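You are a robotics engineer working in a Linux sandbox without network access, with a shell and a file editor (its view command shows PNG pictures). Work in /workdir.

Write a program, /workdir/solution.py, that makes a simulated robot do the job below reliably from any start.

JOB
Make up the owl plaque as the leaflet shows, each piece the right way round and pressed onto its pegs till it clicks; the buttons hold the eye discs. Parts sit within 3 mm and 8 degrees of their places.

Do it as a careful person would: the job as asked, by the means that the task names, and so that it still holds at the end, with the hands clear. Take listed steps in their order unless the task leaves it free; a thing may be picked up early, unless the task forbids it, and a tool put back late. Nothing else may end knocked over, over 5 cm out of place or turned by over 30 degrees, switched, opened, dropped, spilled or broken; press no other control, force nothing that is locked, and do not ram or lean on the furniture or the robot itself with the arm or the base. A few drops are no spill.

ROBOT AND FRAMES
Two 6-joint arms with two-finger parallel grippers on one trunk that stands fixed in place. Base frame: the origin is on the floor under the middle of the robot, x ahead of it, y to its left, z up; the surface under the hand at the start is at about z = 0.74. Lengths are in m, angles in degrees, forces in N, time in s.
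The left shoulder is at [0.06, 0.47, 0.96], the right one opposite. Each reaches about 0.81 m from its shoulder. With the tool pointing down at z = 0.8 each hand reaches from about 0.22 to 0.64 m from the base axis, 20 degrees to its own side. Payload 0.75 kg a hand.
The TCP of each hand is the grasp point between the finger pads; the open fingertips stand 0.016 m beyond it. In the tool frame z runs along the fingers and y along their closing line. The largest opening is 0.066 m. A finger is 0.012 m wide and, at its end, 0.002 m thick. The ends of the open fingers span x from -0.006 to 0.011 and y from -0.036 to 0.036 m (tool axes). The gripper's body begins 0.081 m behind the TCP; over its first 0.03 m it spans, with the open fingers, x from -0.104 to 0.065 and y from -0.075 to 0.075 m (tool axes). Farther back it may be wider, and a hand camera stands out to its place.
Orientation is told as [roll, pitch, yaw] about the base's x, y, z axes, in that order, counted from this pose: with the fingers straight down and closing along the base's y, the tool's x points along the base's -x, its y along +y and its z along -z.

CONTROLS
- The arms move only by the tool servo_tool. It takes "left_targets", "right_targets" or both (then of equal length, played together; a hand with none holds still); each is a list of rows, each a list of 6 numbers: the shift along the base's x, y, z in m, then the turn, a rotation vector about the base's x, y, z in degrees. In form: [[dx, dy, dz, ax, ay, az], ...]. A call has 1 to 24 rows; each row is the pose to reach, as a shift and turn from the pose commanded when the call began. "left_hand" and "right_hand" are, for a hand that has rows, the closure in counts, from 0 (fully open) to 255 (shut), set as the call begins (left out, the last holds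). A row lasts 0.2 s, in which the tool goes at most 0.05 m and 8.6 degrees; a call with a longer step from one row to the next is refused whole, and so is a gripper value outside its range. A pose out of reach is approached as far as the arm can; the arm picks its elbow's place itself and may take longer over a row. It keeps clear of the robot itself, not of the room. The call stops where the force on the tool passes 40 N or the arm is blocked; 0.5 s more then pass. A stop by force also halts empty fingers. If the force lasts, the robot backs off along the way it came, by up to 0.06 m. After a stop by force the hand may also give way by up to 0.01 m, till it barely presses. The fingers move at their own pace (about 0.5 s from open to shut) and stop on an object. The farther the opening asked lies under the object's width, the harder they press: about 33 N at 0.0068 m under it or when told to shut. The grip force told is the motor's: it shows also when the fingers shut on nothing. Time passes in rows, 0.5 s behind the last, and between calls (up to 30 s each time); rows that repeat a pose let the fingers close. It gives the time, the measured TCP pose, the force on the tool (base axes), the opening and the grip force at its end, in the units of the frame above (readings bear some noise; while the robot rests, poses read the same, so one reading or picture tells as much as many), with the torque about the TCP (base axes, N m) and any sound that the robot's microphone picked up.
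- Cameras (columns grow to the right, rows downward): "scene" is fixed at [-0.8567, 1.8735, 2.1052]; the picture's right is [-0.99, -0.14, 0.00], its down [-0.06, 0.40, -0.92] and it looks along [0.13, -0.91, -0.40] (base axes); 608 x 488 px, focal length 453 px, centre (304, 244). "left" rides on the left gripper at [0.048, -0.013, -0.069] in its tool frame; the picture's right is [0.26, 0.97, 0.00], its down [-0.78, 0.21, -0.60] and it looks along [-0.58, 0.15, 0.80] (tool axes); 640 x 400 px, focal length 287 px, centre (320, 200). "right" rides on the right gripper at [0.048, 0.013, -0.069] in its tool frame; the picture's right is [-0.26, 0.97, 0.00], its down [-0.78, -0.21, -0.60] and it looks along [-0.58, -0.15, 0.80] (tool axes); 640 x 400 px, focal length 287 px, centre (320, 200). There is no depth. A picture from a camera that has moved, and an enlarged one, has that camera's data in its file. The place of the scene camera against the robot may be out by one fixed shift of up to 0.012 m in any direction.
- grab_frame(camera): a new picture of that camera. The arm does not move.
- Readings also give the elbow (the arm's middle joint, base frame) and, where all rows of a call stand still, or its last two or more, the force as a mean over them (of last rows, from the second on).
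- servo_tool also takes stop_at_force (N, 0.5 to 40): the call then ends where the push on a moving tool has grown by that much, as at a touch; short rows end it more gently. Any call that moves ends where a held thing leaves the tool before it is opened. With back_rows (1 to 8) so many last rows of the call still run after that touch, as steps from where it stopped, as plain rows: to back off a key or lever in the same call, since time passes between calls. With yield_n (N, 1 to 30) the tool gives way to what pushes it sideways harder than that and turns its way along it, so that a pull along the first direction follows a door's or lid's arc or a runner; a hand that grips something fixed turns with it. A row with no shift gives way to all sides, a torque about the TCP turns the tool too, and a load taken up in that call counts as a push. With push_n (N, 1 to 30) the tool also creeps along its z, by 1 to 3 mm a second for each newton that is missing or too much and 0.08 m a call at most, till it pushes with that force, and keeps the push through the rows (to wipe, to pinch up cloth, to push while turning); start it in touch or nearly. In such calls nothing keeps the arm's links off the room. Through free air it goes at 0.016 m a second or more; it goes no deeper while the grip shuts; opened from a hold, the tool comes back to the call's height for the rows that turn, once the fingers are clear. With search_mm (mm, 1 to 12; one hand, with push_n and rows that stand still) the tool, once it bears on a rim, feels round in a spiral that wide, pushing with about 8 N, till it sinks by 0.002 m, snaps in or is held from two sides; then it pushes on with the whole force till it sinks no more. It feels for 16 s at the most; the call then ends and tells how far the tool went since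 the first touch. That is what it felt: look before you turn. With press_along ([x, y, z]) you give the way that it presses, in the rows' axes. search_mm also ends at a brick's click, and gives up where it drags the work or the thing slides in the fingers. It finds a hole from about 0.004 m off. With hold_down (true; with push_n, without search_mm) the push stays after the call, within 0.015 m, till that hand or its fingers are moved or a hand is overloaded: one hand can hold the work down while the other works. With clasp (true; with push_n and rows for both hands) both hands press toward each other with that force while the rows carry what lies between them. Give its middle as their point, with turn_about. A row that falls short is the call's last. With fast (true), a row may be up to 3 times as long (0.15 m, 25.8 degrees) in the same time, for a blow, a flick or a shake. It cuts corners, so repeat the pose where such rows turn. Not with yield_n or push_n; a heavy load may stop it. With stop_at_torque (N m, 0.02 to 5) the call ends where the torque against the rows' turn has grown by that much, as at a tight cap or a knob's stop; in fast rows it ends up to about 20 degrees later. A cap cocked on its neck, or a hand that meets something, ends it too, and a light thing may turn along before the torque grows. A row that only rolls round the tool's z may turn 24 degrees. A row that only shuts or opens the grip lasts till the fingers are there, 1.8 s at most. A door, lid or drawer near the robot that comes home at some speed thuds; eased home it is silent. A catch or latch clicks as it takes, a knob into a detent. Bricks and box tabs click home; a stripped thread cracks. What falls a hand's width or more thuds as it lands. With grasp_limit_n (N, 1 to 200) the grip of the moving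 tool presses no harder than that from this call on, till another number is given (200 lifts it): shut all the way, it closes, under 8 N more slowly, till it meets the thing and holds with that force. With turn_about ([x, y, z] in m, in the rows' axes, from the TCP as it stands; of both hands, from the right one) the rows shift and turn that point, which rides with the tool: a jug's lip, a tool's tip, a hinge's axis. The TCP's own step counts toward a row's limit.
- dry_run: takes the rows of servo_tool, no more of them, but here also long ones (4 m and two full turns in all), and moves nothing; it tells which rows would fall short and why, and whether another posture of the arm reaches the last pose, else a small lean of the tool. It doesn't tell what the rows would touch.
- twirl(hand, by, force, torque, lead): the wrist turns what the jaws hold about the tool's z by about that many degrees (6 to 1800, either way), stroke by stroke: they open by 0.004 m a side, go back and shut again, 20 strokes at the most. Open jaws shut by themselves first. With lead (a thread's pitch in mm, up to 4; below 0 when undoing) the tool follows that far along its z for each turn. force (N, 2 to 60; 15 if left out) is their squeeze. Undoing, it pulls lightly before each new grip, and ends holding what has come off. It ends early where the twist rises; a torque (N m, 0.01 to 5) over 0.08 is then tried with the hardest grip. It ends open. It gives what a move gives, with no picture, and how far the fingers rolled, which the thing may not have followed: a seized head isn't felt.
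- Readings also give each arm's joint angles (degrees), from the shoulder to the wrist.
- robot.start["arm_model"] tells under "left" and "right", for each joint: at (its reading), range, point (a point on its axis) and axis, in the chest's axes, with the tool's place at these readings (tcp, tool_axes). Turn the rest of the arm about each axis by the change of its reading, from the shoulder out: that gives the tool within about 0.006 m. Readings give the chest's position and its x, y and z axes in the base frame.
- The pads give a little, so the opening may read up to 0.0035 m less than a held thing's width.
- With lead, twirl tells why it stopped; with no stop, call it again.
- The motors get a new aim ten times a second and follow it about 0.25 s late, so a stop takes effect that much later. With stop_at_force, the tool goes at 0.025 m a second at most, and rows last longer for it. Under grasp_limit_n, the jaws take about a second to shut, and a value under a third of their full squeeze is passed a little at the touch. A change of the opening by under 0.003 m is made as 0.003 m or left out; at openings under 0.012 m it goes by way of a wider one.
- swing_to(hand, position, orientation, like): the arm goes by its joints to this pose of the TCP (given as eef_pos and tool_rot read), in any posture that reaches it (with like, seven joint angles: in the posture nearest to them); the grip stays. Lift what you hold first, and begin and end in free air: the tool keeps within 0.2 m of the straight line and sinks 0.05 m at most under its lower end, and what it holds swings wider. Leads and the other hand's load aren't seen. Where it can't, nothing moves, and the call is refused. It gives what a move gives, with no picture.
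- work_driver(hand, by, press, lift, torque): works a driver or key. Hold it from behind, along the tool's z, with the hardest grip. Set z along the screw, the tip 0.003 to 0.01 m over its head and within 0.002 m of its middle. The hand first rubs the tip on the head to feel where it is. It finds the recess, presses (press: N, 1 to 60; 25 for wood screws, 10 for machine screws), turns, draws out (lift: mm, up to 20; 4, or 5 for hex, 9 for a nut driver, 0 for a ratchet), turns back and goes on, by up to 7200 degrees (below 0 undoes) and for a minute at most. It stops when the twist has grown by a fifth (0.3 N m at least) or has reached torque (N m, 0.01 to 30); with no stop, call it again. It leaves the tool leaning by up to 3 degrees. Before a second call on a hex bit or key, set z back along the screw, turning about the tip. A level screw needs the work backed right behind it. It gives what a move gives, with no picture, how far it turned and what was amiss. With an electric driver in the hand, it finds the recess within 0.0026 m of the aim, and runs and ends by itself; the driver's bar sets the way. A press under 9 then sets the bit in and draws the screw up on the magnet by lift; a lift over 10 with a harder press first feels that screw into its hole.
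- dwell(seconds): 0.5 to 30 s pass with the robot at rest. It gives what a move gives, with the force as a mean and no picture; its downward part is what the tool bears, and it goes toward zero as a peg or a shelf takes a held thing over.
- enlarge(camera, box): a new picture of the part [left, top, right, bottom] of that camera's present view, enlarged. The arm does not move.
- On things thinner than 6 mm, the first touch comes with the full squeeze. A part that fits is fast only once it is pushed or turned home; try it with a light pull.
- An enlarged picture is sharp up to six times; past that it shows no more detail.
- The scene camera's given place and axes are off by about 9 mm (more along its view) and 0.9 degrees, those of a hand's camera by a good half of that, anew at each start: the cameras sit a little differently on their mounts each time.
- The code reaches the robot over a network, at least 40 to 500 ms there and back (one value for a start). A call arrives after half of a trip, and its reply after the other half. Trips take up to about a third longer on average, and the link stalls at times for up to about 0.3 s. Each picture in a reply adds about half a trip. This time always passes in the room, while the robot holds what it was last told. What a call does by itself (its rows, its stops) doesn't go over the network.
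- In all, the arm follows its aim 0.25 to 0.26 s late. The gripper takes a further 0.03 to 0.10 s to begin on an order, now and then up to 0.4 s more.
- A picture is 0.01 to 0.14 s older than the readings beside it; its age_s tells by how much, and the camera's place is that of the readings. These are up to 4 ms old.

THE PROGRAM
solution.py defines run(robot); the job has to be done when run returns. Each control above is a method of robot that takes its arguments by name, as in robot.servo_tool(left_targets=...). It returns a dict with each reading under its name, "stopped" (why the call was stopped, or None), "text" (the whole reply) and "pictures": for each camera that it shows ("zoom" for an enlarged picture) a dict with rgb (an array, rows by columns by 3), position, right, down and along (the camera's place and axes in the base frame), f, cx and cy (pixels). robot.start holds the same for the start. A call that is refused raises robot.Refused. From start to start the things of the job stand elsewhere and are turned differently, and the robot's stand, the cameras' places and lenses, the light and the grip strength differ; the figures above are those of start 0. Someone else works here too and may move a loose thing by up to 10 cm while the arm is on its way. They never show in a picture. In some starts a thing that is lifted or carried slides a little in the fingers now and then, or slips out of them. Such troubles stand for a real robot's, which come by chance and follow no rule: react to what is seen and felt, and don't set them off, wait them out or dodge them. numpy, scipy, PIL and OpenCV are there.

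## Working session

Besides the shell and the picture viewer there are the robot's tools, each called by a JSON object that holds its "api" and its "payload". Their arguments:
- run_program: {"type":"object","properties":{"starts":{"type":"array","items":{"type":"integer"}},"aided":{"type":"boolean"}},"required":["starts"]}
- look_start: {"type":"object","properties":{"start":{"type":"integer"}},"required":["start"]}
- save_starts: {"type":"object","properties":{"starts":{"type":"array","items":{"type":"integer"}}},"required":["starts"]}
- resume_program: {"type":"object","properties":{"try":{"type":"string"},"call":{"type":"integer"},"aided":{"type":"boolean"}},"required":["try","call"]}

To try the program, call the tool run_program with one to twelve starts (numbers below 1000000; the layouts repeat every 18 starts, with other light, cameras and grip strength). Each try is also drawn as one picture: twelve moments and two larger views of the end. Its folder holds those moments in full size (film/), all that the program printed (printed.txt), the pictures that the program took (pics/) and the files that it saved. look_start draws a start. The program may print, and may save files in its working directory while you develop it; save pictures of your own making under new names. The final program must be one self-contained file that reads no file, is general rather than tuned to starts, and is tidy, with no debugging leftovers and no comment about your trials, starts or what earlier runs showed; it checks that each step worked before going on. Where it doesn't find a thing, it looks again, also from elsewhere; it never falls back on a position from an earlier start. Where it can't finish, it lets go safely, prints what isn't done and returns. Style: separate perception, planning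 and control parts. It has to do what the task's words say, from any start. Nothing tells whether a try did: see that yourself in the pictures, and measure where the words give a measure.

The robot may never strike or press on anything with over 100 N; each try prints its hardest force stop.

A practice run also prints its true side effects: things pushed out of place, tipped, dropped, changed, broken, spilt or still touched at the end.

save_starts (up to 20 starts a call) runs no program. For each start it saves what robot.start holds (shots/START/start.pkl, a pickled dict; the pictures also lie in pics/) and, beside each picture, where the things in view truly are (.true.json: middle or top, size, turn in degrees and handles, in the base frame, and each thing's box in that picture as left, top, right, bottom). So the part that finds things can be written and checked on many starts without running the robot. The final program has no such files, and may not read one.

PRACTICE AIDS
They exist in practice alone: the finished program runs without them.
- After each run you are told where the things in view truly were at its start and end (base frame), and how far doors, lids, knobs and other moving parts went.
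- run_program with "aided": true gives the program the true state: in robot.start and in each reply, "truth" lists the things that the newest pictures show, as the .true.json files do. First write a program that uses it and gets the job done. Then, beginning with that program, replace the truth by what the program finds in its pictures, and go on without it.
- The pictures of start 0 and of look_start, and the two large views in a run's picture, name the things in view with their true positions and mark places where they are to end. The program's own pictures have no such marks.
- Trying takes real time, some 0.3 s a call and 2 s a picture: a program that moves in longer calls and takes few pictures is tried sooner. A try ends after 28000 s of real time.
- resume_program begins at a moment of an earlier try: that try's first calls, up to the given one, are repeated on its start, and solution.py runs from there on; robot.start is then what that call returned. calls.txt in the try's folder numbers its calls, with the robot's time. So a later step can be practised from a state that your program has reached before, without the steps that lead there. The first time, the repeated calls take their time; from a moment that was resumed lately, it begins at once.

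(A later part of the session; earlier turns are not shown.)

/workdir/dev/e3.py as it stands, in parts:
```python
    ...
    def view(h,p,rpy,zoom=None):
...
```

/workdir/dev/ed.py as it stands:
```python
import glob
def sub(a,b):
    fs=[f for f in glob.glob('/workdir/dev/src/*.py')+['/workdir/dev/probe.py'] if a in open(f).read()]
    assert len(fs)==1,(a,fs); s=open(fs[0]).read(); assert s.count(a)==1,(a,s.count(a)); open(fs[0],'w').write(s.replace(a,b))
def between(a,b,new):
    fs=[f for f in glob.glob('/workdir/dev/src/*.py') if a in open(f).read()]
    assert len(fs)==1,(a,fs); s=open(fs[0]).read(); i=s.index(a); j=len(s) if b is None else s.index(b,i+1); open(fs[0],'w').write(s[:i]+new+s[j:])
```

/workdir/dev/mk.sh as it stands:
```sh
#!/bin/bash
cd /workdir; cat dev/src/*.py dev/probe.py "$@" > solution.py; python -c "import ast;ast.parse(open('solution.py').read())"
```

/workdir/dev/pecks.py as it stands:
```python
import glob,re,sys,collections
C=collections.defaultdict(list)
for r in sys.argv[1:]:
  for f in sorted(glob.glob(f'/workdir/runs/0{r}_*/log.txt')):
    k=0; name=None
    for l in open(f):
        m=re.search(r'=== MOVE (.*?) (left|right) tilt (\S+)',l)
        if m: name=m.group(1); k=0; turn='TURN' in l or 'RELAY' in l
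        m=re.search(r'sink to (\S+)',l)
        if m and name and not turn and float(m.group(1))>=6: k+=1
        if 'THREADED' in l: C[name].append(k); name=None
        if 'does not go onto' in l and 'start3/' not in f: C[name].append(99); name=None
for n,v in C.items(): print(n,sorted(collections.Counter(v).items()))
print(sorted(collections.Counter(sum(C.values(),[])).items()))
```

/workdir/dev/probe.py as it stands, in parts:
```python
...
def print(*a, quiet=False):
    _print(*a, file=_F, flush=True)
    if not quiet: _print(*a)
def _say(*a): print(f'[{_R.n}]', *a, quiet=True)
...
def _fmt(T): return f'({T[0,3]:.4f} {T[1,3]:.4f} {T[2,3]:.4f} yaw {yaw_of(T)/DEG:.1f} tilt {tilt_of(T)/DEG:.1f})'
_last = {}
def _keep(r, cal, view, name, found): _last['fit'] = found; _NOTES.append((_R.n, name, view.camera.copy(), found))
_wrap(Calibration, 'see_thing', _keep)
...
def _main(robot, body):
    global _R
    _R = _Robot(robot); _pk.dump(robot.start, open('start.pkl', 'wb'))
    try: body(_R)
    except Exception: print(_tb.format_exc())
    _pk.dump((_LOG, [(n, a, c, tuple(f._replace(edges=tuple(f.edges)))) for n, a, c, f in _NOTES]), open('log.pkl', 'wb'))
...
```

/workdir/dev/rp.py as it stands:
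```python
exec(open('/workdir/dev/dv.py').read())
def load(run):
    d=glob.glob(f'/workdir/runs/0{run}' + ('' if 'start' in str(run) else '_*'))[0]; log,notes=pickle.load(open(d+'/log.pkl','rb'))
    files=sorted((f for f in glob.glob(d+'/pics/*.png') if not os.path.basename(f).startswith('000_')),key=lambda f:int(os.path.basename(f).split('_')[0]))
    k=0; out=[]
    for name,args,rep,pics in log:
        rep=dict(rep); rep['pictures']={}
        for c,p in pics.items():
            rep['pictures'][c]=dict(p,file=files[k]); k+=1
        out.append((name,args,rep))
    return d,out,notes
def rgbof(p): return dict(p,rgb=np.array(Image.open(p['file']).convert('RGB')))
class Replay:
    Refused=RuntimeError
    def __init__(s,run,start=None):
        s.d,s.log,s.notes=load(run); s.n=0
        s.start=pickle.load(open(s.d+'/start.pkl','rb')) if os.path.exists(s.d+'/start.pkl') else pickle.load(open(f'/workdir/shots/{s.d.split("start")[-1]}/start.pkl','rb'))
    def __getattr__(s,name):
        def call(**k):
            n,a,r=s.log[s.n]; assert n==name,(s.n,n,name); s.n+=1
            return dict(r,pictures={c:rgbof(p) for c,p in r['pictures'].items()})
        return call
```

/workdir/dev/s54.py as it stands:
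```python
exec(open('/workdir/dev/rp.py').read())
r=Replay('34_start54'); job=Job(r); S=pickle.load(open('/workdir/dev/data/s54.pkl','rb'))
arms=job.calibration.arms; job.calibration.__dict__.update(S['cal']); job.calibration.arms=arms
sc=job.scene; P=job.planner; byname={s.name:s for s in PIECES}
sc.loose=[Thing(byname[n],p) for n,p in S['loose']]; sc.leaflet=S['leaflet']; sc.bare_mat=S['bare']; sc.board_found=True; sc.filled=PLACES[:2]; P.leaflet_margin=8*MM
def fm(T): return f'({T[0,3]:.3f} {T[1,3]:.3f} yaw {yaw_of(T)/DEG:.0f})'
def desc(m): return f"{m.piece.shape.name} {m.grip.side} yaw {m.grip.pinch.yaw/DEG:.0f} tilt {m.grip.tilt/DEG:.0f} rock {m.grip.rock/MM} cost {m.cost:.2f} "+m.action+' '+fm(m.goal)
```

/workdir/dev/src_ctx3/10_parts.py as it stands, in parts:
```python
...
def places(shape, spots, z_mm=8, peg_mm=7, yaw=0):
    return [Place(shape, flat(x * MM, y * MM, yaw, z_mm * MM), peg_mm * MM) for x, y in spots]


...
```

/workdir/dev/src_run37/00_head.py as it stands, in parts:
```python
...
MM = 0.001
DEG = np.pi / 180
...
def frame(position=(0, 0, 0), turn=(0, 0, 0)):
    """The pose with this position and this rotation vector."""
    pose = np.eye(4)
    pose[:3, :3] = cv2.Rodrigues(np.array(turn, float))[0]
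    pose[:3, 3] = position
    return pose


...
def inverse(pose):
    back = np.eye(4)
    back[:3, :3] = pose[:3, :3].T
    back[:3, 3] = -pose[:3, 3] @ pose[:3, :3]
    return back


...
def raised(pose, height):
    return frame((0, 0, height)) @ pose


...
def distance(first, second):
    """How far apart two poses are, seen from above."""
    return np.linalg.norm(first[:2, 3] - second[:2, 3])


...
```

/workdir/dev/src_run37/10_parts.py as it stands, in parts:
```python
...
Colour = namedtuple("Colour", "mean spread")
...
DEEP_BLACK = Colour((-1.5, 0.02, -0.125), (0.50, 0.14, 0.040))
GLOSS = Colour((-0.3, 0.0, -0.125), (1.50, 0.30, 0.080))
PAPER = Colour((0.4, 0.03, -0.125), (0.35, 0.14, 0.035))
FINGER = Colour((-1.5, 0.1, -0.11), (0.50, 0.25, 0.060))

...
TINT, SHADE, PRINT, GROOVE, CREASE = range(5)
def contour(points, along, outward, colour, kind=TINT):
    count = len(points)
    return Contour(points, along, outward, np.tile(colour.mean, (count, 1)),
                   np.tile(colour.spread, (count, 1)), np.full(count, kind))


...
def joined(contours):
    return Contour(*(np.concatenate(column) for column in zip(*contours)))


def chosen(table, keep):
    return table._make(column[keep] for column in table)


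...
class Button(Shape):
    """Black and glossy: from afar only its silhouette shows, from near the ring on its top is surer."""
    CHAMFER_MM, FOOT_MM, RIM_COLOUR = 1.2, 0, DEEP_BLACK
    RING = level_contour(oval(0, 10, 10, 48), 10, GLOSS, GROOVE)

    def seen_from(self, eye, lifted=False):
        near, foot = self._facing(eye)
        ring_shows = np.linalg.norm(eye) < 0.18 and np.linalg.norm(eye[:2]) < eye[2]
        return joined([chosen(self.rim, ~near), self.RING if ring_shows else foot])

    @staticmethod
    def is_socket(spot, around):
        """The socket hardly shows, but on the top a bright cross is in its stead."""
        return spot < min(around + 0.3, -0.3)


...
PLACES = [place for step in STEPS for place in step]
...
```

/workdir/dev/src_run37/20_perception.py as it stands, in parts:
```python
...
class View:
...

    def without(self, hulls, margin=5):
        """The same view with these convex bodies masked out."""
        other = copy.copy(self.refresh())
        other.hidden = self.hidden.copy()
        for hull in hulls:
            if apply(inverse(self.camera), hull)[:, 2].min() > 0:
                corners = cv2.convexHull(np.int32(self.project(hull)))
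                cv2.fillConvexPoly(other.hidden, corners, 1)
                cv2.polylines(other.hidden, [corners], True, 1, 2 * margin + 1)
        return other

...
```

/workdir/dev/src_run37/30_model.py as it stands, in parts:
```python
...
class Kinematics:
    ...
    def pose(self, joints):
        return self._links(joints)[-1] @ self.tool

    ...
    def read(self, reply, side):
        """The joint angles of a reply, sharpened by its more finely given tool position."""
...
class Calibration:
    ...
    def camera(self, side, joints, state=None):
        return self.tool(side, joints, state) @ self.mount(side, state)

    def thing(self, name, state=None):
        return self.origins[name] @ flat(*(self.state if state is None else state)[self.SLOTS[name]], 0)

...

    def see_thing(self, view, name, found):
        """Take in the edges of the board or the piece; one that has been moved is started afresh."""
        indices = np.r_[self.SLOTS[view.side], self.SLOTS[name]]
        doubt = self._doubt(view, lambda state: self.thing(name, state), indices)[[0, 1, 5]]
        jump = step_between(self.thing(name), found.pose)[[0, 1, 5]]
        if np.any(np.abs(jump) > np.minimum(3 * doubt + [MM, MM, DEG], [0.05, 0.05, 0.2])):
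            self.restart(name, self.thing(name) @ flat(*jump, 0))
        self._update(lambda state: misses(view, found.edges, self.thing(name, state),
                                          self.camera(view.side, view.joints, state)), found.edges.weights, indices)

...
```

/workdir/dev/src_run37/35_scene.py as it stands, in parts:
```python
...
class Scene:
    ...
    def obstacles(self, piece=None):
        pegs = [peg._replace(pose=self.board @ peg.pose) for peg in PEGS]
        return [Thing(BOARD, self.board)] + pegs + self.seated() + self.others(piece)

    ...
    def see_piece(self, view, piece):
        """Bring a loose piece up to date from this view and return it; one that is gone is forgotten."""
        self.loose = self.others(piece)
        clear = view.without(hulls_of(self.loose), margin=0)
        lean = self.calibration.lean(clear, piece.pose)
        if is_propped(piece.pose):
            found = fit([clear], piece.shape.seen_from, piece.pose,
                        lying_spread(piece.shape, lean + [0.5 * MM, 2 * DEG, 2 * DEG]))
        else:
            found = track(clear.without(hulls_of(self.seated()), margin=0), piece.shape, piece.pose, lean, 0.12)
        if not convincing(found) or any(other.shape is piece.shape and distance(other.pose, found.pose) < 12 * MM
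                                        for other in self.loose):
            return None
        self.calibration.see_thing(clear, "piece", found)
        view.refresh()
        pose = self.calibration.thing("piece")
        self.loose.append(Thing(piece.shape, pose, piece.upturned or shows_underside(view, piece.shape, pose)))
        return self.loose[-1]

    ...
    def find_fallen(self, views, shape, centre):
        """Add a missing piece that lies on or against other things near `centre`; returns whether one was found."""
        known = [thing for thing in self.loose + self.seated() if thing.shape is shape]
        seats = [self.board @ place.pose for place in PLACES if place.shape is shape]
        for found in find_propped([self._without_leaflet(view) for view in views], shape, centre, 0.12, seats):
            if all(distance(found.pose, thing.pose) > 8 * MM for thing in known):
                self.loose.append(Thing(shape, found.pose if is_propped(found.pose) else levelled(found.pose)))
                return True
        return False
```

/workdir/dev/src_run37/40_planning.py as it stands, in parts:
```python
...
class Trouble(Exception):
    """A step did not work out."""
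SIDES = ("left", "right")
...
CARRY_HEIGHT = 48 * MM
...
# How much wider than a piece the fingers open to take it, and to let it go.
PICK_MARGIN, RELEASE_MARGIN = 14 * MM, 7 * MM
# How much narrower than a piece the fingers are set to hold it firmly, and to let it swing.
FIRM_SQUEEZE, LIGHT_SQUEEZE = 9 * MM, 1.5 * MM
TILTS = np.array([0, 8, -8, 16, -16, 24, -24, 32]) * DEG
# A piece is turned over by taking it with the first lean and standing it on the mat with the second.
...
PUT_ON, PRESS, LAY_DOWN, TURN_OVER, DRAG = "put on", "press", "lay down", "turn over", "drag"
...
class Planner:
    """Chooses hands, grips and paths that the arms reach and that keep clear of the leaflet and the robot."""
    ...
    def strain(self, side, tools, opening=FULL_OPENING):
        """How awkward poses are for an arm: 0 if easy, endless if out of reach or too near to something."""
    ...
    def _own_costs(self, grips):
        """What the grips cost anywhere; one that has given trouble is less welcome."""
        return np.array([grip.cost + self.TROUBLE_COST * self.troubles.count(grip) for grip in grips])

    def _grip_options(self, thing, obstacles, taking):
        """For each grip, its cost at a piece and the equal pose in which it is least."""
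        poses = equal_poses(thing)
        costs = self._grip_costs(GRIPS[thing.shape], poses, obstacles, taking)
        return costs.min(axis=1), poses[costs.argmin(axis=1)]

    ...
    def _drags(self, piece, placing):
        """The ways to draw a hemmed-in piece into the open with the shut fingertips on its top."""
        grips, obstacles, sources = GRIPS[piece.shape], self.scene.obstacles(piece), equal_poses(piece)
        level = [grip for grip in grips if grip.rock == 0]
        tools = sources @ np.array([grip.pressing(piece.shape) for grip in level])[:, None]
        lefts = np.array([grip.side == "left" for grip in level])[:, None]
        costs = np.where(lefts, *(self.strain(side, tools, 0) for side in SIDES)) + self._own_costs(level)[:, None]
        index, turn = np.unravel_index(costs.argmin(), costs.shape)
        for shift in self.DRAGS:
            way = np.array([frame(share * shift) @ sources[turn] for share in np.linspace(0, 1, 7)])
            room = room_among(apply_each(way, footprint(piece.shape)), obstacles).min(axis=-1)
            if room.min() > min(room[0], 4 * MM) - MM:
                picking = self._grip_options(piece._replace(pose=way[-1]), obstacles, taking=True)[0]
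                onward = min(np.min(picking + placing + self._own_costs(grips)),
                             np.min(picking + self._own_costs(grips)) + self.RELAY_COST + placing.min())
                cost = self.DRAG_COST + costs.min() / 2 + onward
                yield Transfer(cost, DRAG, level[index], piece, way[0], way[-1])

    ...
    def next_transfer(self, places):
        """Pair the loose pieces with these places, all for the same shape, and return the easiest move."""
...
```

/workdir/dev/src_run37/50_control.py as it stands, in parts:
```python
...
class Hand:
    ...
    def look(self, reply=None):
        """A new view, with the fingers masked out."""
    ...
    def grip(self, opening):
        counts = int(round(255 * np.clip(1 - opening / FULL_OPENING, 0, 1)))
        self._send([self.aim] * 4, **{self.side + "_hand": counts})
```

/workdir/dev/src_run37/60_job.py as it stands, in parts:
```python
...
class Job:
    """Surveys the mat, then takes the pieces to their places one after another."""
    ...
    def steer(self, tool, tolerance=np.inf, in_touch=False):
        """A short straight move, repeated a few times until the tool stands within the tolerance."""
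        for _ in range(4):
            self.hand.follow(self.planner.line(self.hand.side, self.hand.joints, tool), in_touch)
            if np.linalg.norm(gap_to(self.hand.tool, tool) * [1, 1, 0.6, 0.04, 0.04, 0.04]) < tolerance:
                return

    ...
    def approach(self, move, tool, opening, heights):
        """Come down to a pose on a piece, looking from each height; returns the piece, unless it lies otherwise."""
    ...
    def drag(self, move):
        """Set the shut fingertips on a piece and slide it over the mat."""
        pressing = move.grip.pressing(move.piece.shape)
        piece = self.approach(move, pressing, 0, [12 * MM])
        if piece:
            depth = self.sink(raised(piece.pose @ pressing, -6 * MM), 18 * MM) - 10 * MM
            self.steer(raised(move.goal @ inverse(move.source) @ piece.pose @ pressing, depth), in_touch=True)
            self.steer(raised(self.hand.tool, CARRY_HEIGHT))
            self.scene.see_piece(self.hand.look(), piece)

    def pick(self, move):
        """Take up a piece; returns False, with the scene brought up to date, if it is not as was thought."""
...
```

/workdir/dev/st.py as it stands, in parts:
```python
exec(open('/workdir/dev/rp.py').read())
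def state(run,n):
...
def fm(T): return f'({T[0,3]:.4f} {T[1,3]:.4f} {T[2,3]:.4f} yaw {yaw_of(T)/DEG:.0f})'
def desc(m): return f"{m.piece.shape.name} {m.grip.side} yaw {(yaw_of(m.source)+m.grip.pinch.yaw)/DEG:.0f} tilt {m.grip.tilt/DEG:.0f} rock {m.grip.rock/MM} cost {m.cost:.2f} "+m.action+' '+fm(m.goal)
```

```bash
cd /workdir; cat > /tmp/e.py <<'EOF'
exec(open('/workdir/dev/ed.py').read())
sub('''GLOSS = Colour((-0.3, 0.0, -0.125), (1.50, 0.30, 0.080))
''','''GLOSS = Colour((-0.3, 0.0, -0.125), (1.50, 0.30, 0.080))
SHEEN = Colour((-1.4, 0.05, -0.04), (0.40, 0.16, 0.100))
''')
sub('''    """Black and glossy: from afar only its silhouette shows, from near the ring on its top is surer."""''',
'''    """Black and glossy: from afar only its silhouette shows; from near, the ring on top or the mirroring side."""''')
sub('''        ring_shows = np.linalg.norm(eye) < 0.18 and np.linalg.norm(eye[:2]) < eye[2]
        return joined([chosen(self.rim, ~near), self.RING if ring_shows else foot])
''','''        if np.linalg.norm(eye) > 0.18:
            detail = foot
        elif np.linalg.norm(eye[:2]) < eye[2]:
            detail = self.RING
        else:
            detail = contour(foot.points, foot.along, foot.outward, SHEEN, CREASE)
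        return joined([chosen(self.rim, ~near), detail])
''')
sub('''    def see_thing(self, view, name, found):
        """Take in the edges of the board or the piece; one that has been moved is started afresh."""
        indices = np.r_[self.SLOTS[view.side], self.SLOTS[name]]
''','''    def see_thing(self, view, name, found, is_round=False):
        """Take in the edges of the board or the piece; one that has been moved is started afresh."""
        indices = np.r_[self.SLOTS[view.side], self.SLOTS[name][:2 if is_round else 3]]
''')
sub('''self.calibration.see_thing(clear, "piece", found)''','''self.calibration.see_thing(clear, "piece", found, piece.shape.round)''')
sub('''def _keep(r, cal, view, name, found):''','''def _keep(r, cal, view, name, found, *a):''')
sub('''            if all(distance(found.pose, thing.pose) > 8 * MM for thing in known):
''','''            if not any(view.lines_up(found.pose, thing.pose) for view in views for thing in known):
''')
sub('''    def without(self, hulls, margin=5):
''','''    def lines_up(self, first, second):
        """Whether two poses lie on one line of sight, so that they may be one thing seen at two depths."""
        near, far = (pose[:3, 3] - self.camera[:3, 3] for pose in (first, second))
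        return np.linalg.norm(np.cross(near, far)) < 8 * MM * np.linalg.norm(far)

    def without(self, hulls, margin=5):
''')
sub('''PICK_MARGIN, RELEASE_MARGIN = 14 * MM, 7 * MM
''','''PICK_MARGIN, RELEASE_MARGIN = 14 * MM, 7 * MM
# Through this gap the camera sees a piece that the shut fingers would hide.
PEEP_OPENING = 24 * MM
''')
sub('''        costs = np.where(lefts, *(self.strain(side, tools, 0) for side in SIDES)) + self._own_costs(level)[:, None]
''','''        costs = np.where(lefts, *(self.strain(side, tools, PEEP_OPENING) for side in SIDES))
        costs += self._own_costs(level)[:, None]
''')
sub('''        piece = self.approach(move, pressing, 0, [12 * MM])
        if piece:
''','''        piece = self.approach(move, pressing, PEEP_OPENING, [12 * MM])
        if piece:
            self.hand.grip(0)
''')
sub('''            self.steer(raised(self.hand.tool, CARRY_HEIGHT))
            self.scene.see_piece(self.hand.look(), piece)
''','''            self.steer(raised(self.hand.tool, CARRY_HEIGHT))
            self.hand.grip(PEEP_OPENING)
            self.scene.see_piece(self.hand.look(), piece)
''')
EOF
python /tmp/e.py; cat > /tmp/t4.py <<'EOF'
exec(open('/workdir/dev/s54.py').read())
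P.troubles=[]
for k in range(6):
    m=P.next_transfer([PLACES[2]]); print(desc(m)); P.troubles.append(m.grip)
exec(open('/workdir/dev/st.py').read())
job=state('38_start71',380); P=job.planner
for k in range(8):
    m=P.next_transfer([p for p in PLACES if p not in job.scene.filled]); print(desc(m)); P.troubles.append(m.grip)
# yaw stays put
job=state('38_start71',385); piece=job.scene.loose[-1]; print(fm(piece.pose)); print(fm(job.scene.see_piece(job.hand.look(),piece).pose))
EOF
python /tmp/t4.py; grep -A12 "MOVE eye button .* tilt -24" runs/03[46]*/log.txt | grep held | head -5
```

```text
beak left yaw -26 tilt 24 rock 0.0 cost 4.32 drag (0.225 0.187 yaw 37)
beak left yaw -26 tilt 32 rock 0.0 cost 4.51 drag (0.225 0.187 yaw 37)
beak left yaw 154 tilt -24 rock 0.0 cost 4.59 drag (0.225 0.187 yaw 37)
beak left yaw -26 tilt 24 rock 0.0 cost 4.67 drag (0.225 0.187 yaw 37)
beak left yaw -26 tilt 32 rock 0.0 cost 4.86 drag (0.225 0.187 yaw 37)
beak left yaw 154 tilt -24 rock 0.0 cost 4.94 drag (0.225 0.187 yaw 37)
eye button left yaw 180 tilt -24 rock 0.0 cost 3.40 put on (0.0630 0.0310 0.0190 yaw -0)
eye button left yaw 180 tilt -24 rock 0.0 cost 4.10 put on (0.0630 0.0310 0.0190 yaw -0)
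eye button left yaw 180 tilt -16 rock 0.0 cost 4.19 put on (0.0630 0.0310 0.0190 yaw -40)
eye button left yaw 180 tilt -24 rock 0.0 cost 4.80 put on (0.0630 0.0310 0.0190 yaw -0)
eye button left yaw 180 tilt -16 rock 0.0 cost 4.89 put on (0.0630 0.0310 0.0190 yaw -40)
eye button right yaw -0 tilt 24 rock 0.0 cost 5.33 drag (0.2237 0.0149 0.7400 yaw -0)
eye button right yaw 180 tilt -24 rock 0.0 cost 5.42 put on (0.0630 0.0310 0.0190 yaw 80)
eye button left yaw 180 tilt -24 rock 0.0 cost 5.50 put on (0.0630 0.0310 0.0190 yaw -0)
(0.1937 0.0149 0.7400 yaw 180)
(0.1941 0.0144 0.7400 yaw 180)
```

```bash
cd /workdir; for s in 67 76; do n=$(grep -n "does not go onto" runs/038_start$s/log.txt | cut -d: -f1); head -$n runs/038_start$s/log.txt | tac | awk '{print} /=== MOVE/{exit}' | tac | awk '/sink to/{l=$0; sub(/ off/," off",l); print substr(l,1,130); next} /held|MOVE|piece/{print substr($0,1,130)}' | head -34; echo; done; python dev/pecks.py 38
```

```text
[178] === MOVE wing right tilt 8 rock 0.0 cost 0.35  clock 344.9
[181] piece wing (0.4744 -0.3260 0.7400 yaw 97.9 tilt 0.0)  [[-0.29, -0.27], [0.48, -0.0]] seen 1.00 agr 0.90 tipz 53.7
[183] piece wing (0.4744 -0.3260 0.7400 yaw 97.9 tilt 0.0)  [[-0.32, -0.39], [0.42, -0.13]] seen 0.95 agr 0.91 tipz 17.5
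[186] piece wing (0.4744 -0.3259 0.7400 yaw 97.9 tilt 0.0)  [[-0.2, -0.3], [0.37, -0.24]] seen 0.93 agr 0.86 tipz 3.1
[190] held True [-0.74  0.33 -0.05 -0.13  0.29 -1.15] 
[192] held True [-0.8   0.32  0.03  0.09  0.36 -1.23] 
[199] sink to 8.2 off [-2.54 -2.81 -8.17 -0.74  0.68 -0.09] F [-0.7 -0.5 14.7]
[202] held True [-0.76  0.31  0.06  0.01  0.25 -1.06] 
[210] sink to 8.6 off [-1.93 -0.87 -8.6  -0.31  0.33  0.25] F [-3.2 -5.7 11.6]
[213] held True [-0.82  0.28 -0.04 -0.02  0.09 -0.94] 
[215] held True [-0.81  0.3  -0.01  0.08  0.15 -0.91] 
[221] sink to 8.5 off [-1.38 -2.6  -8.5  -0.45  0.35 -0.04] F [-3.3 -4.6 12.7]
[224] held True [-0.78  0.29  0.06  0.38  0.28 -0.9 ] 
[232] sink to 8.6 off [-0.39 -1.07 -8.6  -0.27  0.12  0.15] F [-2.2 -2.9 10.2]
[235] held True [-0.81  0.26 -0.04 -0.02  0.2  -0.78] 
[237] held True [-0.8   0.27  0.06  0.41  0.36 -0.88] 
[245] sink to 8.6 off [-0.19 -1.7  -8.56 -0.19  0.11 -0.16] F [-2.2 -3.1 10.3]
[248] held True [-0.84  0.26  0.09  0.41  0.4  -0.82] 
[256] sink to 8.5 off [-0.98 -2.15 -8.49 -0.44  0.59 -0.26] F [-2.4 -2.4  8.5]
[259] held True [-0.72  0.28  0.01  0.28  0.13 -0.75] 
[261] held True [-0.73  0.27  0.09  0.4   0.29 -0.8 ] 
[268] sink to 8.6 off [-0.99 -2.28 -8.59 -0.45  0.55 -0.18] F [ 0.9  2.7 10.4]

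[402] === MOVE eye button right tilt 16 rock 0.0 cost 1.32  clock None
[407] piece eye button (0.3038 -0.2739 0.7400 yaw 37.0 tilt 0.0)  [[0.22, -1.5]] seen 0.81 agr 0.88 tipz 48.0
[410] piece eye button (0.3040 -0.2739 0.7400 yaw 46.4 tilt 0.0)  [[0.21, -1.43]] seen 0.92 agr 0.87 tipz 18.5
[413] piece eye button (0.3041 -0.2738 0.7400 yaw 46.7 tilt 0.0)  [[0.36, -1.04]] seen 0.95 agr 0.78 tipz 3.3
[418] held True [-1.39 -0.1  -0.08  0.15  0.04 -0.  ] 
[420] held True [-1.38 -0.11 -0.08  0.1   0.04  0.  ] 
[428] sink to 8.8 off [-2.19 -2.28 -8.8  -0.57  0.66 -0.14] F [-2.1 -2.8  9.3]
[431] held True [-1.39 -0.11  0.    0.   -0.19  0.  ] 
[438] sink to 9.0 off [-1.47 -1.38 -8.98 -0.52  0.49 -0.14] F [-2.3 -2.7  5.6]
[441] held True [-1.38 -0.1  -0.02  0.05 -0.21 -0.  ] 
[443] held True [-1.38 -0.11 -0.01 -0.01 -0.23  0.  ] 
[450] sink to 9.0 off [-1.95 -2.11 -8.98 -0.7   0.35 -0.03] F [-1.8 -2.6  8.7]
[453] held True [-1.38 -0.11  0.    0.   -0.22  0.  ] 
[460] sink to 9.1 off [-2.31 -1.81 -9.12 -0.51  0.63  0.15] F [-1.8 -3.7  6.6]
[463] held True [-1.39 -0.09 -0.01  0.06 -0.2  -0.  ] 
[465] held True [-1.39 -0.09 -0.02  0.08 -0.19  0.  ] 
[473] sink to 8.8 off [-0.96 -2.89 -8.83 -0.7   0.35  0.13] F [3.5 4.5 6.9]
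[476] held True [-1.38 -0.11  0.    0.01 -0.23  0.  ] 
[483] sink to 9.0 off [-1.46 -2.14 -9.02 -0.69  0.6   0.02] F [-0.2 -0.4  4.7]
[486] held True [-1.38 -0.09  0.01  0.09 -0.25 -0.  ] 
[488] held True [-1.39 -0.1  -0.    0.05 -0.21  0.  ] 
[495] sink to 9.0 off [-1.99 -2.42 -8.97 -0.79  0.47  0.23] F [2.1 3.  6.2]

perch [(0, 6), (1, 3), (3, 1)]
belly [(0, 8), (1, 1), (2, 1)]
beak [(0, 9), (2, 1)]
wing [(0, 13), (1, 3), (2, 2), (6, 2), (99, 1)]
eye disc [(0, 19), (1, 1)]
eye button [(0, 14), (1, 2), (2, 2), (3, 1), (4, 1), (99, 1)]
[(0, 69), (1, 10), (2, 6), (3, 2), (4, 1), (6, 2), (99, 2)]
```

```bash
cd /workdir; cat > dev/x14.py <<'EOF'
_dragged = set(); _next = Planner.next_transfer
def _forced(self, places):
    move = _next(self, places); shape = move.piece.shape
    key = (shape, len(places))
    if key not in _dragged and move.action == PUT_ON and (len(places) == 1):
        _dragged.add(key)
        placing = self._grip_options(move.piece._replace(pose=self.scene.board @ places[0].pose), self.scene.obstacles(move.piece), False)[0]
        options = [m for m in self._drags(move.piece, placing) if np.isfinite(m.cost)]
        if options:
            move = min(options, key=lambda m: m.cost); _say('=== MOVE forced DRAG', shape.name, move.grip.side, move.grip.tilt / DEG, _fmt(move.source), _fmt(move.goal))
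    return move
Planner.next_transfer = _forced
def run(robot): _main(robot, lambda r: Job(r).run())
EOF
dev/mk.sh dev/x14.py
```

```text
(no output)
```

{"api": "run_program", "payload": {"starts": [71], "aided": true}}

```text
start 71: the program ran to its end; ended at 945 s after 567 calls; force stops 0; side effects: none; picture: runs/039_start71/film.png
truly, at the start (base frame, m): owl back board middle [0.356, 0.044, 0.753], turned -105.0 degrees; eye disc middle [0.227, 0.223, 0.745], turned -117.0 degrees; eye disc middle [0.505, -0.315, 0.745], turned 58.0 degrees; owl perch middle [0.423, -0.112, 0.745], turned -14.0 degrees; owl belly middle [0.344, 0.245, 0.745], turned -31.0 degrees; owl wing middle [0.531, 0.323, 0.745], turned 124.0 degrees; eye button middle [0.259, -0.305, 0.745], turned -14.0 degrees; owl leaflet middle [0.617, -0.034, 0.873], turned -91.0 degrees
truly, at the end (base frame, m): owl back board middle [0.364, 0.041, 0.753], turned -105.0 degrees; eye disc middle [0.425, 0.057, 0.754], turned 8.0 degrees; eye disc middle [0.408, -0.003, 0.754], turned -37.0 degrees; owl belly middle [0.326, 0.051, 0.755], turned -105.0 degrees; owl beak middle [0.381, 0.036, 0.755], turned -106.0 degrees; owl wing middle [0.347, 0.098, 0.755], turned -105.0 degrees; owl wing middle [0.321, 0.0, 0.755], turned -105.0 degrees; eye button middle [0.408, -0.003, 0.765], turned -151.0 degrees; eye button middle [0.424, 0.057, 0.765], turned 143.0 degrees; ribbon reel middle [0.338, 0.585, 0.749], turned -110.0 degrees; pink mailer right inner wall middle [0.215, 0.626, 0.741], turned to 0.0 degrees (shut 90.0, open 0.0); pink mailer right wall top middle [0.215, 0.66, 0.741], turned to 0.0 degrees (shut 90.0, open 0.0); pink mailer right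 back ear middle [0.304, 0.704, 0.741], turned to 0.0 degrees (shut 90.0, open 0.0); pink mailer right outer wall middle [0.215, 0.695, 0.741], turned to -0.0 degrees (shut 90.0, open 0.0); pink mailer right lid wing middle [0.395, 0.715, 0.741], turned to 0.0 degrees (shut 90.0, open 0.0); pink mailer right front ear middle [0.126, 0.704, 0.741], turned to -0.0 degrees (shut 90.0, open 0.0)
truly, parts that move: pink mailer right inner wall turns from 90 (shut) to 0 (open) degrees: 0 at the start, 0 to 0 on the way, 0 at the end; pink mailer right wall top turns from 90 (shut) to 0 (open) degrees: 0 at the start, 0 to 0 on the way, 0 at the end; pink mailer right back ear turns from 90 (shut) to 0 (open) degrees: 0 at the start, 0 to 0 on the way, 0 at the end; pink mailer right outer wall turns from 90 (shut) to 0 (open) degrees: -0 at the start, -0 to -0 on the way, -0 at the end; pink mailer right lid wing turns from 90 (shut) to 0 (open) degrees: 0 at the start, 0 to 0 on the way, 0 at the end; pink mailer right front ear turns from 90 (shut) to 0 (open) degrees: -0 at the start, -0 to -0 on the way, -0 at the end; pink mailer back wall turns from 90 (shut) to 0 (open) degrees: -0 at the start, -0 to -0 on the way, -0 at the end
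The owl plaque is made up.
```

```bash
cd /workdir; grep -E "MOVE|piece eye button|Trying" runs/039_start71/log.txt | sed 's/\[\[.*\]\]//' | cut -c1-170; grep -A14 "forced DRAG" runs/039_start71/log.txt | grep "piece" | sed 's/\[\[.*\]\]//' | cut -c1-120 | head -24
```

```text
[32] === MOVE perch right tilt -8 rock 0.0 cost 2.20  clock None
[32] === MOVE forced DRAG perch right 0.0 (0.4261 -0.1183 0.7400 yaw -14.7 tilt 0.0) (0.4411 -0.1442 0.7400 yaw -14.7 tilt 0.0)
[54] === MOVE perch right tilt -8 rock 0.0 cost 2.22  clock None
[114] === MOVE belly left tilt 0 rock 0.0 cost 0.06  clock 206.3
[114] === MOVE forced DRAG belly left 0.0 (0.3488 0.2382 0.7400 yaw 58.0 tilt 0.0) (0.3638 0.2642 0.7400 yaw 58.0 tilt 0.0)
[134] === MOVE belly left tilt 0 rock 0.0 cost 0.05  clock None
[169] === MOVE beak left tilt 0 rock 0.0 cost 0.13  clock 293.6
[169] === MOVE forced DRAG beak left 0.0 (0.4355 0.3036 0.7400 yaw -58.1 tilt 0.0) (0.4205 0.2776 0.7400 yaw -58.1 tilt 0.0)
[187] === MOVE beak left tilt 0 rock 0.0 cost 0.12  clock None
[224] === MOVE wing left tilt 0 rock 0.0 cost 0.10  clock 370.4
[263] === MOVE wing right tilt 16 rock 0.0 cost 0.98  clock 427.3
[263] === MOVE forced DRAG wing right 16.0 (0.2286 -0.1725 0.7400 yaw 37.2 tilt 0.0) (0.2586 -0.1725 0.7400 yaw 37.2 tilt 0.0)
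[268] === MOVE wing right tilt 16 rock 0.0 cost 1.21  clock 440.4
[305] === MOVE eye disc left tilt -8 rock 0.0 cost 0.34  clock 489.2
[338] === MOVE eye disc right tilt -8 rock 0.0 cost 0.42  clock None
[338] === MOVE forced DRAG eye disc right 0.0 (0.5007 -0.3207 0.7400 yaw 0.0 tilt 0.0) (0.4857 -0.3467 0.7400 yaw 0.0 tilt 0.0)
[359] === MOVE eye disc right tilt 8 rock 0.0 cost 0.41  clock None
[444] === MOVE eye button right tilt 8 rock 0.0 cost 0.34  clock None
[449] piece eye button (0.2593 -0.3082 0.7400 yaw 40.0 tilt 0.0)   seen 0.80 agr 0.95 tipz 49.5
[451] piece eye button (0.2596 -0.3081 0.7400 yaw 40.0 tilt 0.0)   seen 0.88 agr 0.80 tipz 16.7
[453] piece eye button (0.2597 -0.3079 0.7400 yaw 40.0 tilt 0.0)   seen 0.91 agr 0.82 tipz 2.6
[515] === MOVE eye button left tilt -24 rock 0.0 cost 3.36  clock None
[515] === MOVE forced DRAG eye button left -24.0 (0.1940 0.0155 0.7400 yaw 180.0 tilt 0.0) (0.2240 0.0155 0.7400 yaw 180.0 tilt 0.0)
[518] piece eye button (0.1944 0.0145 0.7400 yaw 180.0 tilt 0.0)   seen 0.83 agr 0.93 tipz 58.4
[520] piece eye button (0.1941 0.0149 0.7400 yaw 180.0 tilt 0.0)   seen 0.75 agr 0.61 tipz 24.7
[527] piece eye button (0.1941 0.0148 0.7400 yaw 180.0 tilt 0.0)   seen 0.74 agr 0.78 tipz 67.8
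[527] === MOVE eye button left tilt -24 rock 0.0 cost 3.39  clock None
[530] piece eye button (0.1939 0.0147 0.7400 yaw 180.0 tilt 0.0)   seen 0.79 agr 0.95 tipz 53.5
[534] piece eye button (0.1937 0.0150 0.7400 yaw 180.0 tilt 0.0)   seen 0.77 agr 0.73 tipz 18.9
[538] piece eye button (0.1941 0.0151 0.7400 yaw 180.0 tilt 0.0)   seen 1.00 agr 0.76 tipz 2.8
[37] piece perch (0.4243 -0.1195 0.7400 yaw -14.5 tilt 0.0)   seen 0.75 agr 0.90 tipz 48.3
[41] piece perch (0.4241 -0.1195 0.7400 yaw -14.4 tilt 0.0)   seen 0.75 agr 0.82 tipz 21.7
[54] piece perch (0.4414 -0.1355 0.7400 yaw -14.9 tilt 0.0)   seen 0.55 agr 0.78 tipz 57.4
[57] piece perch (0.4363 -0.1345 0.7400 yaw -14.7 tilt 0.0)   seen 0.70 agr 0.84 tipz 51.2
[59] piece perch (0.4359 -0.1345 0.7400 yaw -14.7 tilt 0.0)   seen 0.74 agr 0.76 tipz 18.5
[61] piece perch (0.4352 -0.1348 0.7400 yaw -14.7 tilt 0.0)   seen 0.75 agr 0.75 tipz 3.8
[119] piece belly (0.3483 0.2402 0.7400 yaw 58.5 tilt 0.0)   seen 0.80 agr 0.97 tipz 51.6
[121] piece belly (0.3485 0.2402 0.7400 yaw 58.5 tilt 0.0)   seen 0.61 agr 1.00 tipz 21.1
[134] piece belly (0.3620 0.2566 0.7400 yaw 57.6 tilt 0.0)   seen 0.78 agr 1.00 tipz 60.7
[138] piece belly (0.3616 0.2569 0.7400 yaw 57.7 tilt 0.0)   seen 1.00 agr 0.97 tipz 46.3
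[140] piece belly (0.3622 0.2568 0.7400 yaw 57.7 tilt 0.0)   seen 1.00 agr 0.95 tipz 16.5
[142] piece belly (0.3627 0.2567 0.7400 yaw 57.7 tilt 0.0)   seen 1.00 agr 0.94 tipz 2.4
[172] piece beak (0.4350 0.3043 0.7400 yaw -58.6 tilt 0.0)   seen 1.00 agr 0.98 tipz 62.6
[174] piece beak (0.4346 0.3049 0.7400 yaw -58.5 tilt 0.0)   seen 1.00 agr 0.99 tipz 20.4
[187] piece beak (0.4292 0.2853 0.7400 yaw -58.1 tilt 0.0)   seen 1.00 agr 1.00 tipz 57.8
[190] piece beak (0.4299 0.2851 0.7400 yaw -58.6 tilt 0.0)   seen 1.00 agr 0.99 tipz 46.8
[192] piece beak (0.4298 0.2857 0.7400 yaw -58.5 tilt 0.0)   seen 1.00 agr 0.98 tipz 16.7
[195] piece beak (0.4299 0.2857 0.7400 yaw -58.5 tilt 0.0)   seen 1.00 agr 0.94 tipz 2.2
[267] piece wing (0.2245 -0.2348 0.7400 yaw 42.9 tilt 0.0)   seen 0.73 agr 0.96 tipz 54.4
[271] piece wing (0.2260 -0.2326 0.7400 yaw 42.9 tilt 0.0)   seen 0.97 agr 0.98 tipz 55.1
[274] piece wing (0.2258 -0.2328 0.7400 yaw 42.9 tilt 0.0)   seen 0.87 agr 0.99 tipz 17.2
[276] piece wing (0.2263 -0.2323 0.7400 yaw 42.9 tilt 0.0)   seen 0.83 agr 0.99 tipz 3.6
[343] piece eye disc (0.5013 -0.3219 0.7400 yaw 0.0 tilt 0.0)  [] seen 0.84 agr 0.97 tipz 49.6
[345] piece eye disc (0.5012 -0.3220 0.7400 yaw 0.0 tilt 0.0)  [] seen 0.77 agr 0.96 tipz 22.0
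```

```bash
cd /workdir; awk '/^\[515\] === MOVE forced/{p=1} p{print} /^\[527\] === MOVE/{exit}' runs/039_start71/log.txt | cut -c1-200; grep -A4 "forced DRAG" runs/039_start71/log.txt >/dev/null; awk '/forced DRAG/{p=1} p&&/sink to/{print; p=0}' runs/039_start71/log.txt | cut -c1-150; python - <<'EOF'
exec(open('/workdir/dev/rp.py').read())
d,log,notes=load('39_start71')
for n in range(519,527):
    name,a,r=log[n-1]
    if name=='servo_tool': print(n,np.round(np.array(a['left_targets'])[-1]*[1e3,1e3,1e3,1,1,1],1),np.round(np.array(r['left_eef_pos'])*1e3,1),r['left_contact_force'])
EOF
```

```text
[515] === MOVE forced DRAG eye button left -24.0 (0.1940 0.0155 0.7400 yaw 180.0 tilt 0.0) (0.2240 0.0155 0.7400 yaw 180.0 tilt 0.0)
[516] grip 0.024 -> 0.0242 0.0
[518] piece eye button (0.1944 0.0145 0.7400 yaw 180.0 tilt 0.0)  [[1.16, -0.48]] seen 0.83 agr 0.93 tipz 58.4
[520] piece eye button (0.1941 0.0149 0.7400 yaw 180.0 tilt 0.0)  [[0.87, -1.03]] seen 0.75 agr 0.61 tipz 24.7
[521] grip 0 -> 0.0 25.0
[523] sink to 17.9 off [ -2.     3.26 -17.87   0.46   0.21   0.16] F [ 3.1 -7.8 -2.5]
[526] grip 0.024 -> 0.0239 0.0
[527] piece eye button (0.1941 0.0148 0.7400 yaw 180.0 tilt 0.0)  [[0.77, -0.8]] seen 0.74 agr 0.78 tipz 67.8
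[527] === MOVE eye button left tilt -24 rock 0.0 cost 3.39  clock None
[50] sink to 5.9 off [-0.78  0.29 -5.88 -0.11 -0.    0.21] F [-2.9 -2.2 10.4]
[130] sink to 5.5 off [-1.07  0.38 -5.49  0.16  0.3   0.07] F [-5.   2.5 10.8]
[183] sink to 5.6 off [-1.6   1.15 -5.63  0.21  0.49  0.29] F [-6.5  1.9 14.8]
[289] sink to 3.1 off [ 0.15  1.09 -3.07  0.24 -0.36  0.05] F [-4.4 -7.3  9.4]
[355] sink to 4.5 off [-2.88  0.52 -4.45 -0.31  0.54  0.34] F [ 1.2 -0.4 15.5]
[523] sink to 17.9 off [ -2.     3.26 -17.87   0.46   0.21   0.16] F [ 3.1 -7.8 -2.5]
519 [  1.9  -3.9 -34.7  -0.2  -0.3  -0.1] [194.2  26.1 774.8] [-3.5, 7.8, 2.5]
521 [0. 0. 0. 0. 0. 0.] [194.1  25.2 774.8] [-2.6, 7.5, 3.2]
522 [ 0.1 -0.4  8.2 -1.  -0.4 -0.1] [194.3  24.3 774.6] [4.4, -8.7, -2.6]
523 [-0.  -0.1 -2.  -0.   0.  -0. ] [194.4  24.1 774.2] [3.1, -7.8, -2.5]
524 [31.7  3.2 -9.9  1.3  0.3  0.1] [223.8  26.5 770.3] [-5.9, 9.3, 2.1]
525 [ 3.7 -3.4 60.3 -1.4 -0.9  0.6] [224.4  25.6 816.9] [-1.3, -0.2, -5.7]
526 [0. 0. 0. 0. 0. 0.] [224.9  25.1 817.5] [-0.1, -1.4, -4.6]
```

```bash
cd /workdir; cat > /tmp/e.py <<'EOF'
exec(open('/workdir/dev/ed.py').read())
between('''    def drag(self, move):''','''    def pick(self, move):''','''    def drag(self, move):
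        """Set the shut fingertips on a piece and slide it over the mat."""
        pressing = move.grip.pressing(move.piece.shape)
        piece = self.approach(move, pressing, PEEP_OPENING, [12 * MM])
        if not piece:
            return
        tool = piece.pose @ pressing
        self.hand.grip(0)
        self.steer(raised(tool, 3 * MM), 1.5 * MM)
        for shift in frame(), move.goal @ inverse(move.source):
            self.steer(raised(shift @ tool, -5 * MM), in_touch=True)
        self.steer(raised(self.hand.tool, CARRY_HEIGHT))
        self.hand.grip(PEEP_OPENING)
        dragged = self.scene.see_piece(self.hand.look(), piece)
        if dragged and distance(dragged.pose, piece.pose) < 5 * MM:
            raise Trouble(f"the {piece.shape.name} has not come along")

''')
EOF
python /tmp/e.py; dev/mk.sh dev/x14.py
```

```text
(no output)
```

{"api": "run_program", "payload": {"starts": [17,54], "aided": true}}

```text
start 17: the program ran to its end; ended at 910 s after 738 calls; force stops 1, the hardest at 40 N; side effects: none; picture: runs/040_start17/film.png
truly, at the start (base frame, m): owl back board middle [0.356, 0.044, 0.753], turned -105.0 degrees; eye disc middle [0.505, -0.315, 0.745], turned 58.0 degrees; owl perch middle [0.423, -0.112, 0.745], turned -14.0 degrees; owl belly middle [0.344, 0.245, 0.745], turned -31.0 degrees; owl beak middle [0.429, 0.311, 0.745], turned -149.0 degrees; owl wing middle [0.531, 0.323, 0.745], turned 124.0 degrees; owl wing middle [0.225, -0.168, 0.745], turned -53.0 degrees; eye button middle [0.259, -0.305, 0.745], turned -14.0 degrees; owl leaflet middle [0.617, -0.034, 0.873], turned -91.0 degrees
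truly, at the end (base frame, m): owl back board middle [0.369, 0.047, 0.753], turned -101.0 degrees; eye disc middle [0.428, 0.066, 0.754], turned 12.0 degrees; eye disc middle [0.417, 0.006, 0.754], turned -33.0 degrees; owl belly middle [0.331, 0.054, 0.755], turned -101.0 degrees; owl beak middle [0.386, 0.043, 0.755], turned -101.0 degrees; owl wing middle [0.348, 0.102, 0.755], turned -101.0 degrees; owl wing middle [0.329, 0.002, 0.755], turned -101.0 degrees; eye button middle [0.416, 0.006, 0.765], turned -166.0 degrees; eye button middle [0.428, 0.067, 0.765], turned 166.0 degrees; ribbon reel middle [0.338, 0.585, 0.749], turned -110.0 degrees; pink mailer right inner wall middle [0.215, 0.626, 0.741], turned to 0.0 degrees (shut 90.0, open 0.0); pink mailer right wall top middle [0.215, 0.66, 0.741], turned to 0.0 degrees (shut 90.0, open 0.0); pink mailer right back ear middle [0.304, 0.704, 0.741], turned to 0.0 degrees (shut 90.0, open 0.0); pink mailer right outer wall middle [0.215, 0.695, 0.741], turned to -0.0 degrees (shut 90.0, open 0.0); pink mailer right lid wing middle [0.395, 0.715, 0.741], turned to 0.0 degrees (shut 90.0, open 0.0); pink mailer right front ear middle [0.126, 0.704, 0.741], turned to -0.0 degrees (shut 90.0, open 0.0)
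truly, parts that move: pink mailer right inner wall turns from 90 (shut) to 0 (open) degrees: 0 at the start, 0 to 0 on the way, 0 at the end; pink mailer right wall top turns from 90 (shut) to 0 (open) degrees: 0 at the start, 0 to 0 on the way, 0 at the end; pink mailer right back ear turns from 90 (shut) to 0 (open) degrees: 0 at the start, 0 to 0 on the way, 0 at the end; pink mailer right outer wall turns from 90 (shut) to 0 (open) degrees: -0 at the start, -0 to -0 on the way, -0 at the end; pink mailer right lid wing turns from 90 (shut) to 0 (open) degrees: 0 at the start, 0 to 0 on the way, 0 at the end; pink mailer right front ear turns from 90 (shut) to 0 (open) degrees: -0 at the start, -0 to -0 on the way, -0 at the end; pink mailer back wall turns from 90 (shut) to 0 (open) degrees: -0 at the start, -0 to -0 on the way, -0 at the end; pink mailer lid turns from 90 (shut) to 0 (open) degrees: -0 at the start, -0 to -0 on the way, -0 at the end
Trying again: the perch has not come along.
Trying again: the perch does not go onto its pegs.
Trying again: the left arm was stopped: stopped in row 1 (left hand): the force on the tool passed its limit at 40 N (the readings are from after the stop); the commanded pose is now the measured one.
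Trying again: the beak does not sit in the fingers as it should.
Trying again: the beak does not sit in the fingers as it should.
Trying again: the beak does not sit in the fingers as it should.
The owl plaque is made up.

start 54: the program ran to its end; ended at 946 s after 651 calls; force stops 0; side effects: none; picture: runs/040_start54/film.png
truly, at the start (base frame, m): owl back board middle [0.296, 0.022, 0.753], turned -99.0 degrees; eye disc middle [0.455, 0.223, 0.745], turned -84.0 degrees; eye disc middle [0.427, -0.113, 0.745], turned 11.0 degrees; owl belly middle [0.337, 0.201, 0.745], turned -84.0 degrees; owl wing middle [0.443, 0.307, 0.745], turned -127.0 degrees; owl wing middle [0.34, -0.178, 0.745], turned 75.0 degrees; eye button middle [0.428, -0.336, 0.745], turned -80.0 degrees; eye button middle [0.326, -0.109, 0.745], turned 138.0 degrees; owl leaflet middle [0.622, 0.053, 0.873], turned -89.0 degrees
truly, at the end (base frame, m): owl back board middle [0.304, 0.033, 0.753], turned -98.0 degrees; eye disc middle [0.363, 0.056, 0.754], turned -78.0 degrees; eye disc middle [0.354, -0.005, 0.754], turned 103.0 degrees; owl belly middle [0.266, 0.038, 0.755], turned -98.0 degrees; owl beak middle [0.322, 0.031, 0.755], turned -94.0 degrees; owl wing middle [0.281, 0.088, 0.755], turned -98.0 degrees; owl wing middle [0.267, -0.013, 0.755], turned -98.0 degrees; eye button middle [0.354, -0.005, 0.765], turned -108.0 degrees; eye button middle [0.362, 0.056, 0.765], turned -71.0 degrees; ribbon reel middle [0.338, 0.585, 0.749], turned -110.0 degrees; pink mailer right inner wall middle [0.216, 0.626, 0.741], turned to 0.0 degrees (shut 90.0, open 0.0); pink mailer right wall top middle [0.216, 0.66, 0.741], turned to 0.0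 degrees (shut 90.0, open 0.0); pink mailer right back ear middle [0.305, 0.704, 0.741], turned to 0.0 degrees (shut 90.0, open 0.0); pink mailer right outer wall middle [0.216, 0.695, 0.741], turned to -0.0 degrees (shut 90.0, open 0.0); pink mailer right front ear middle [0.126, 0.704, 0.741], turned to -0.0 degrees (shut 90.0, open 0.0); brass reel pin middle [0.383, -0.779, 0.777], turned 90.0 degrees
truly, parts that move: pink mailer right inner wall turns from 90 (shut) to 0 (open) degrees: 0 at the start, 0 to 0 on the way, 0 at the end; pink mailer right wall top turns from 90 (shut) to 0 (open) degrees: 0 at the start, 0 to 0 on the way, 0 at the end; pink mailer right back ear turns from 90 (shut) to 0 (open) degrees: 0 at the start, 0 to 0 on the way, 0 at the end; pink mailer right outer wall turns from 90 (shut) to 0 (open) degrees: -0 at the start, -0 to -0 on the way, -0 at the end; pink mailer right lid wing turns from 90 (shut) to 0 (open) degrees: 0 at the start, 0 to 0 on the way, 0 at the end; pink mailer right front ear turns from 90 (shut) to 0 (open) degrees: -0 at the start, -0 to -0 on the way, -0 at the end
Trying again: the wing does not go onto its pegs.
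Trying again: the right arm was stopped: stopped in row 5 (right hand): the held thing left the tool; the commanded pose is now the measured one.
The owl plaque is made up.
```

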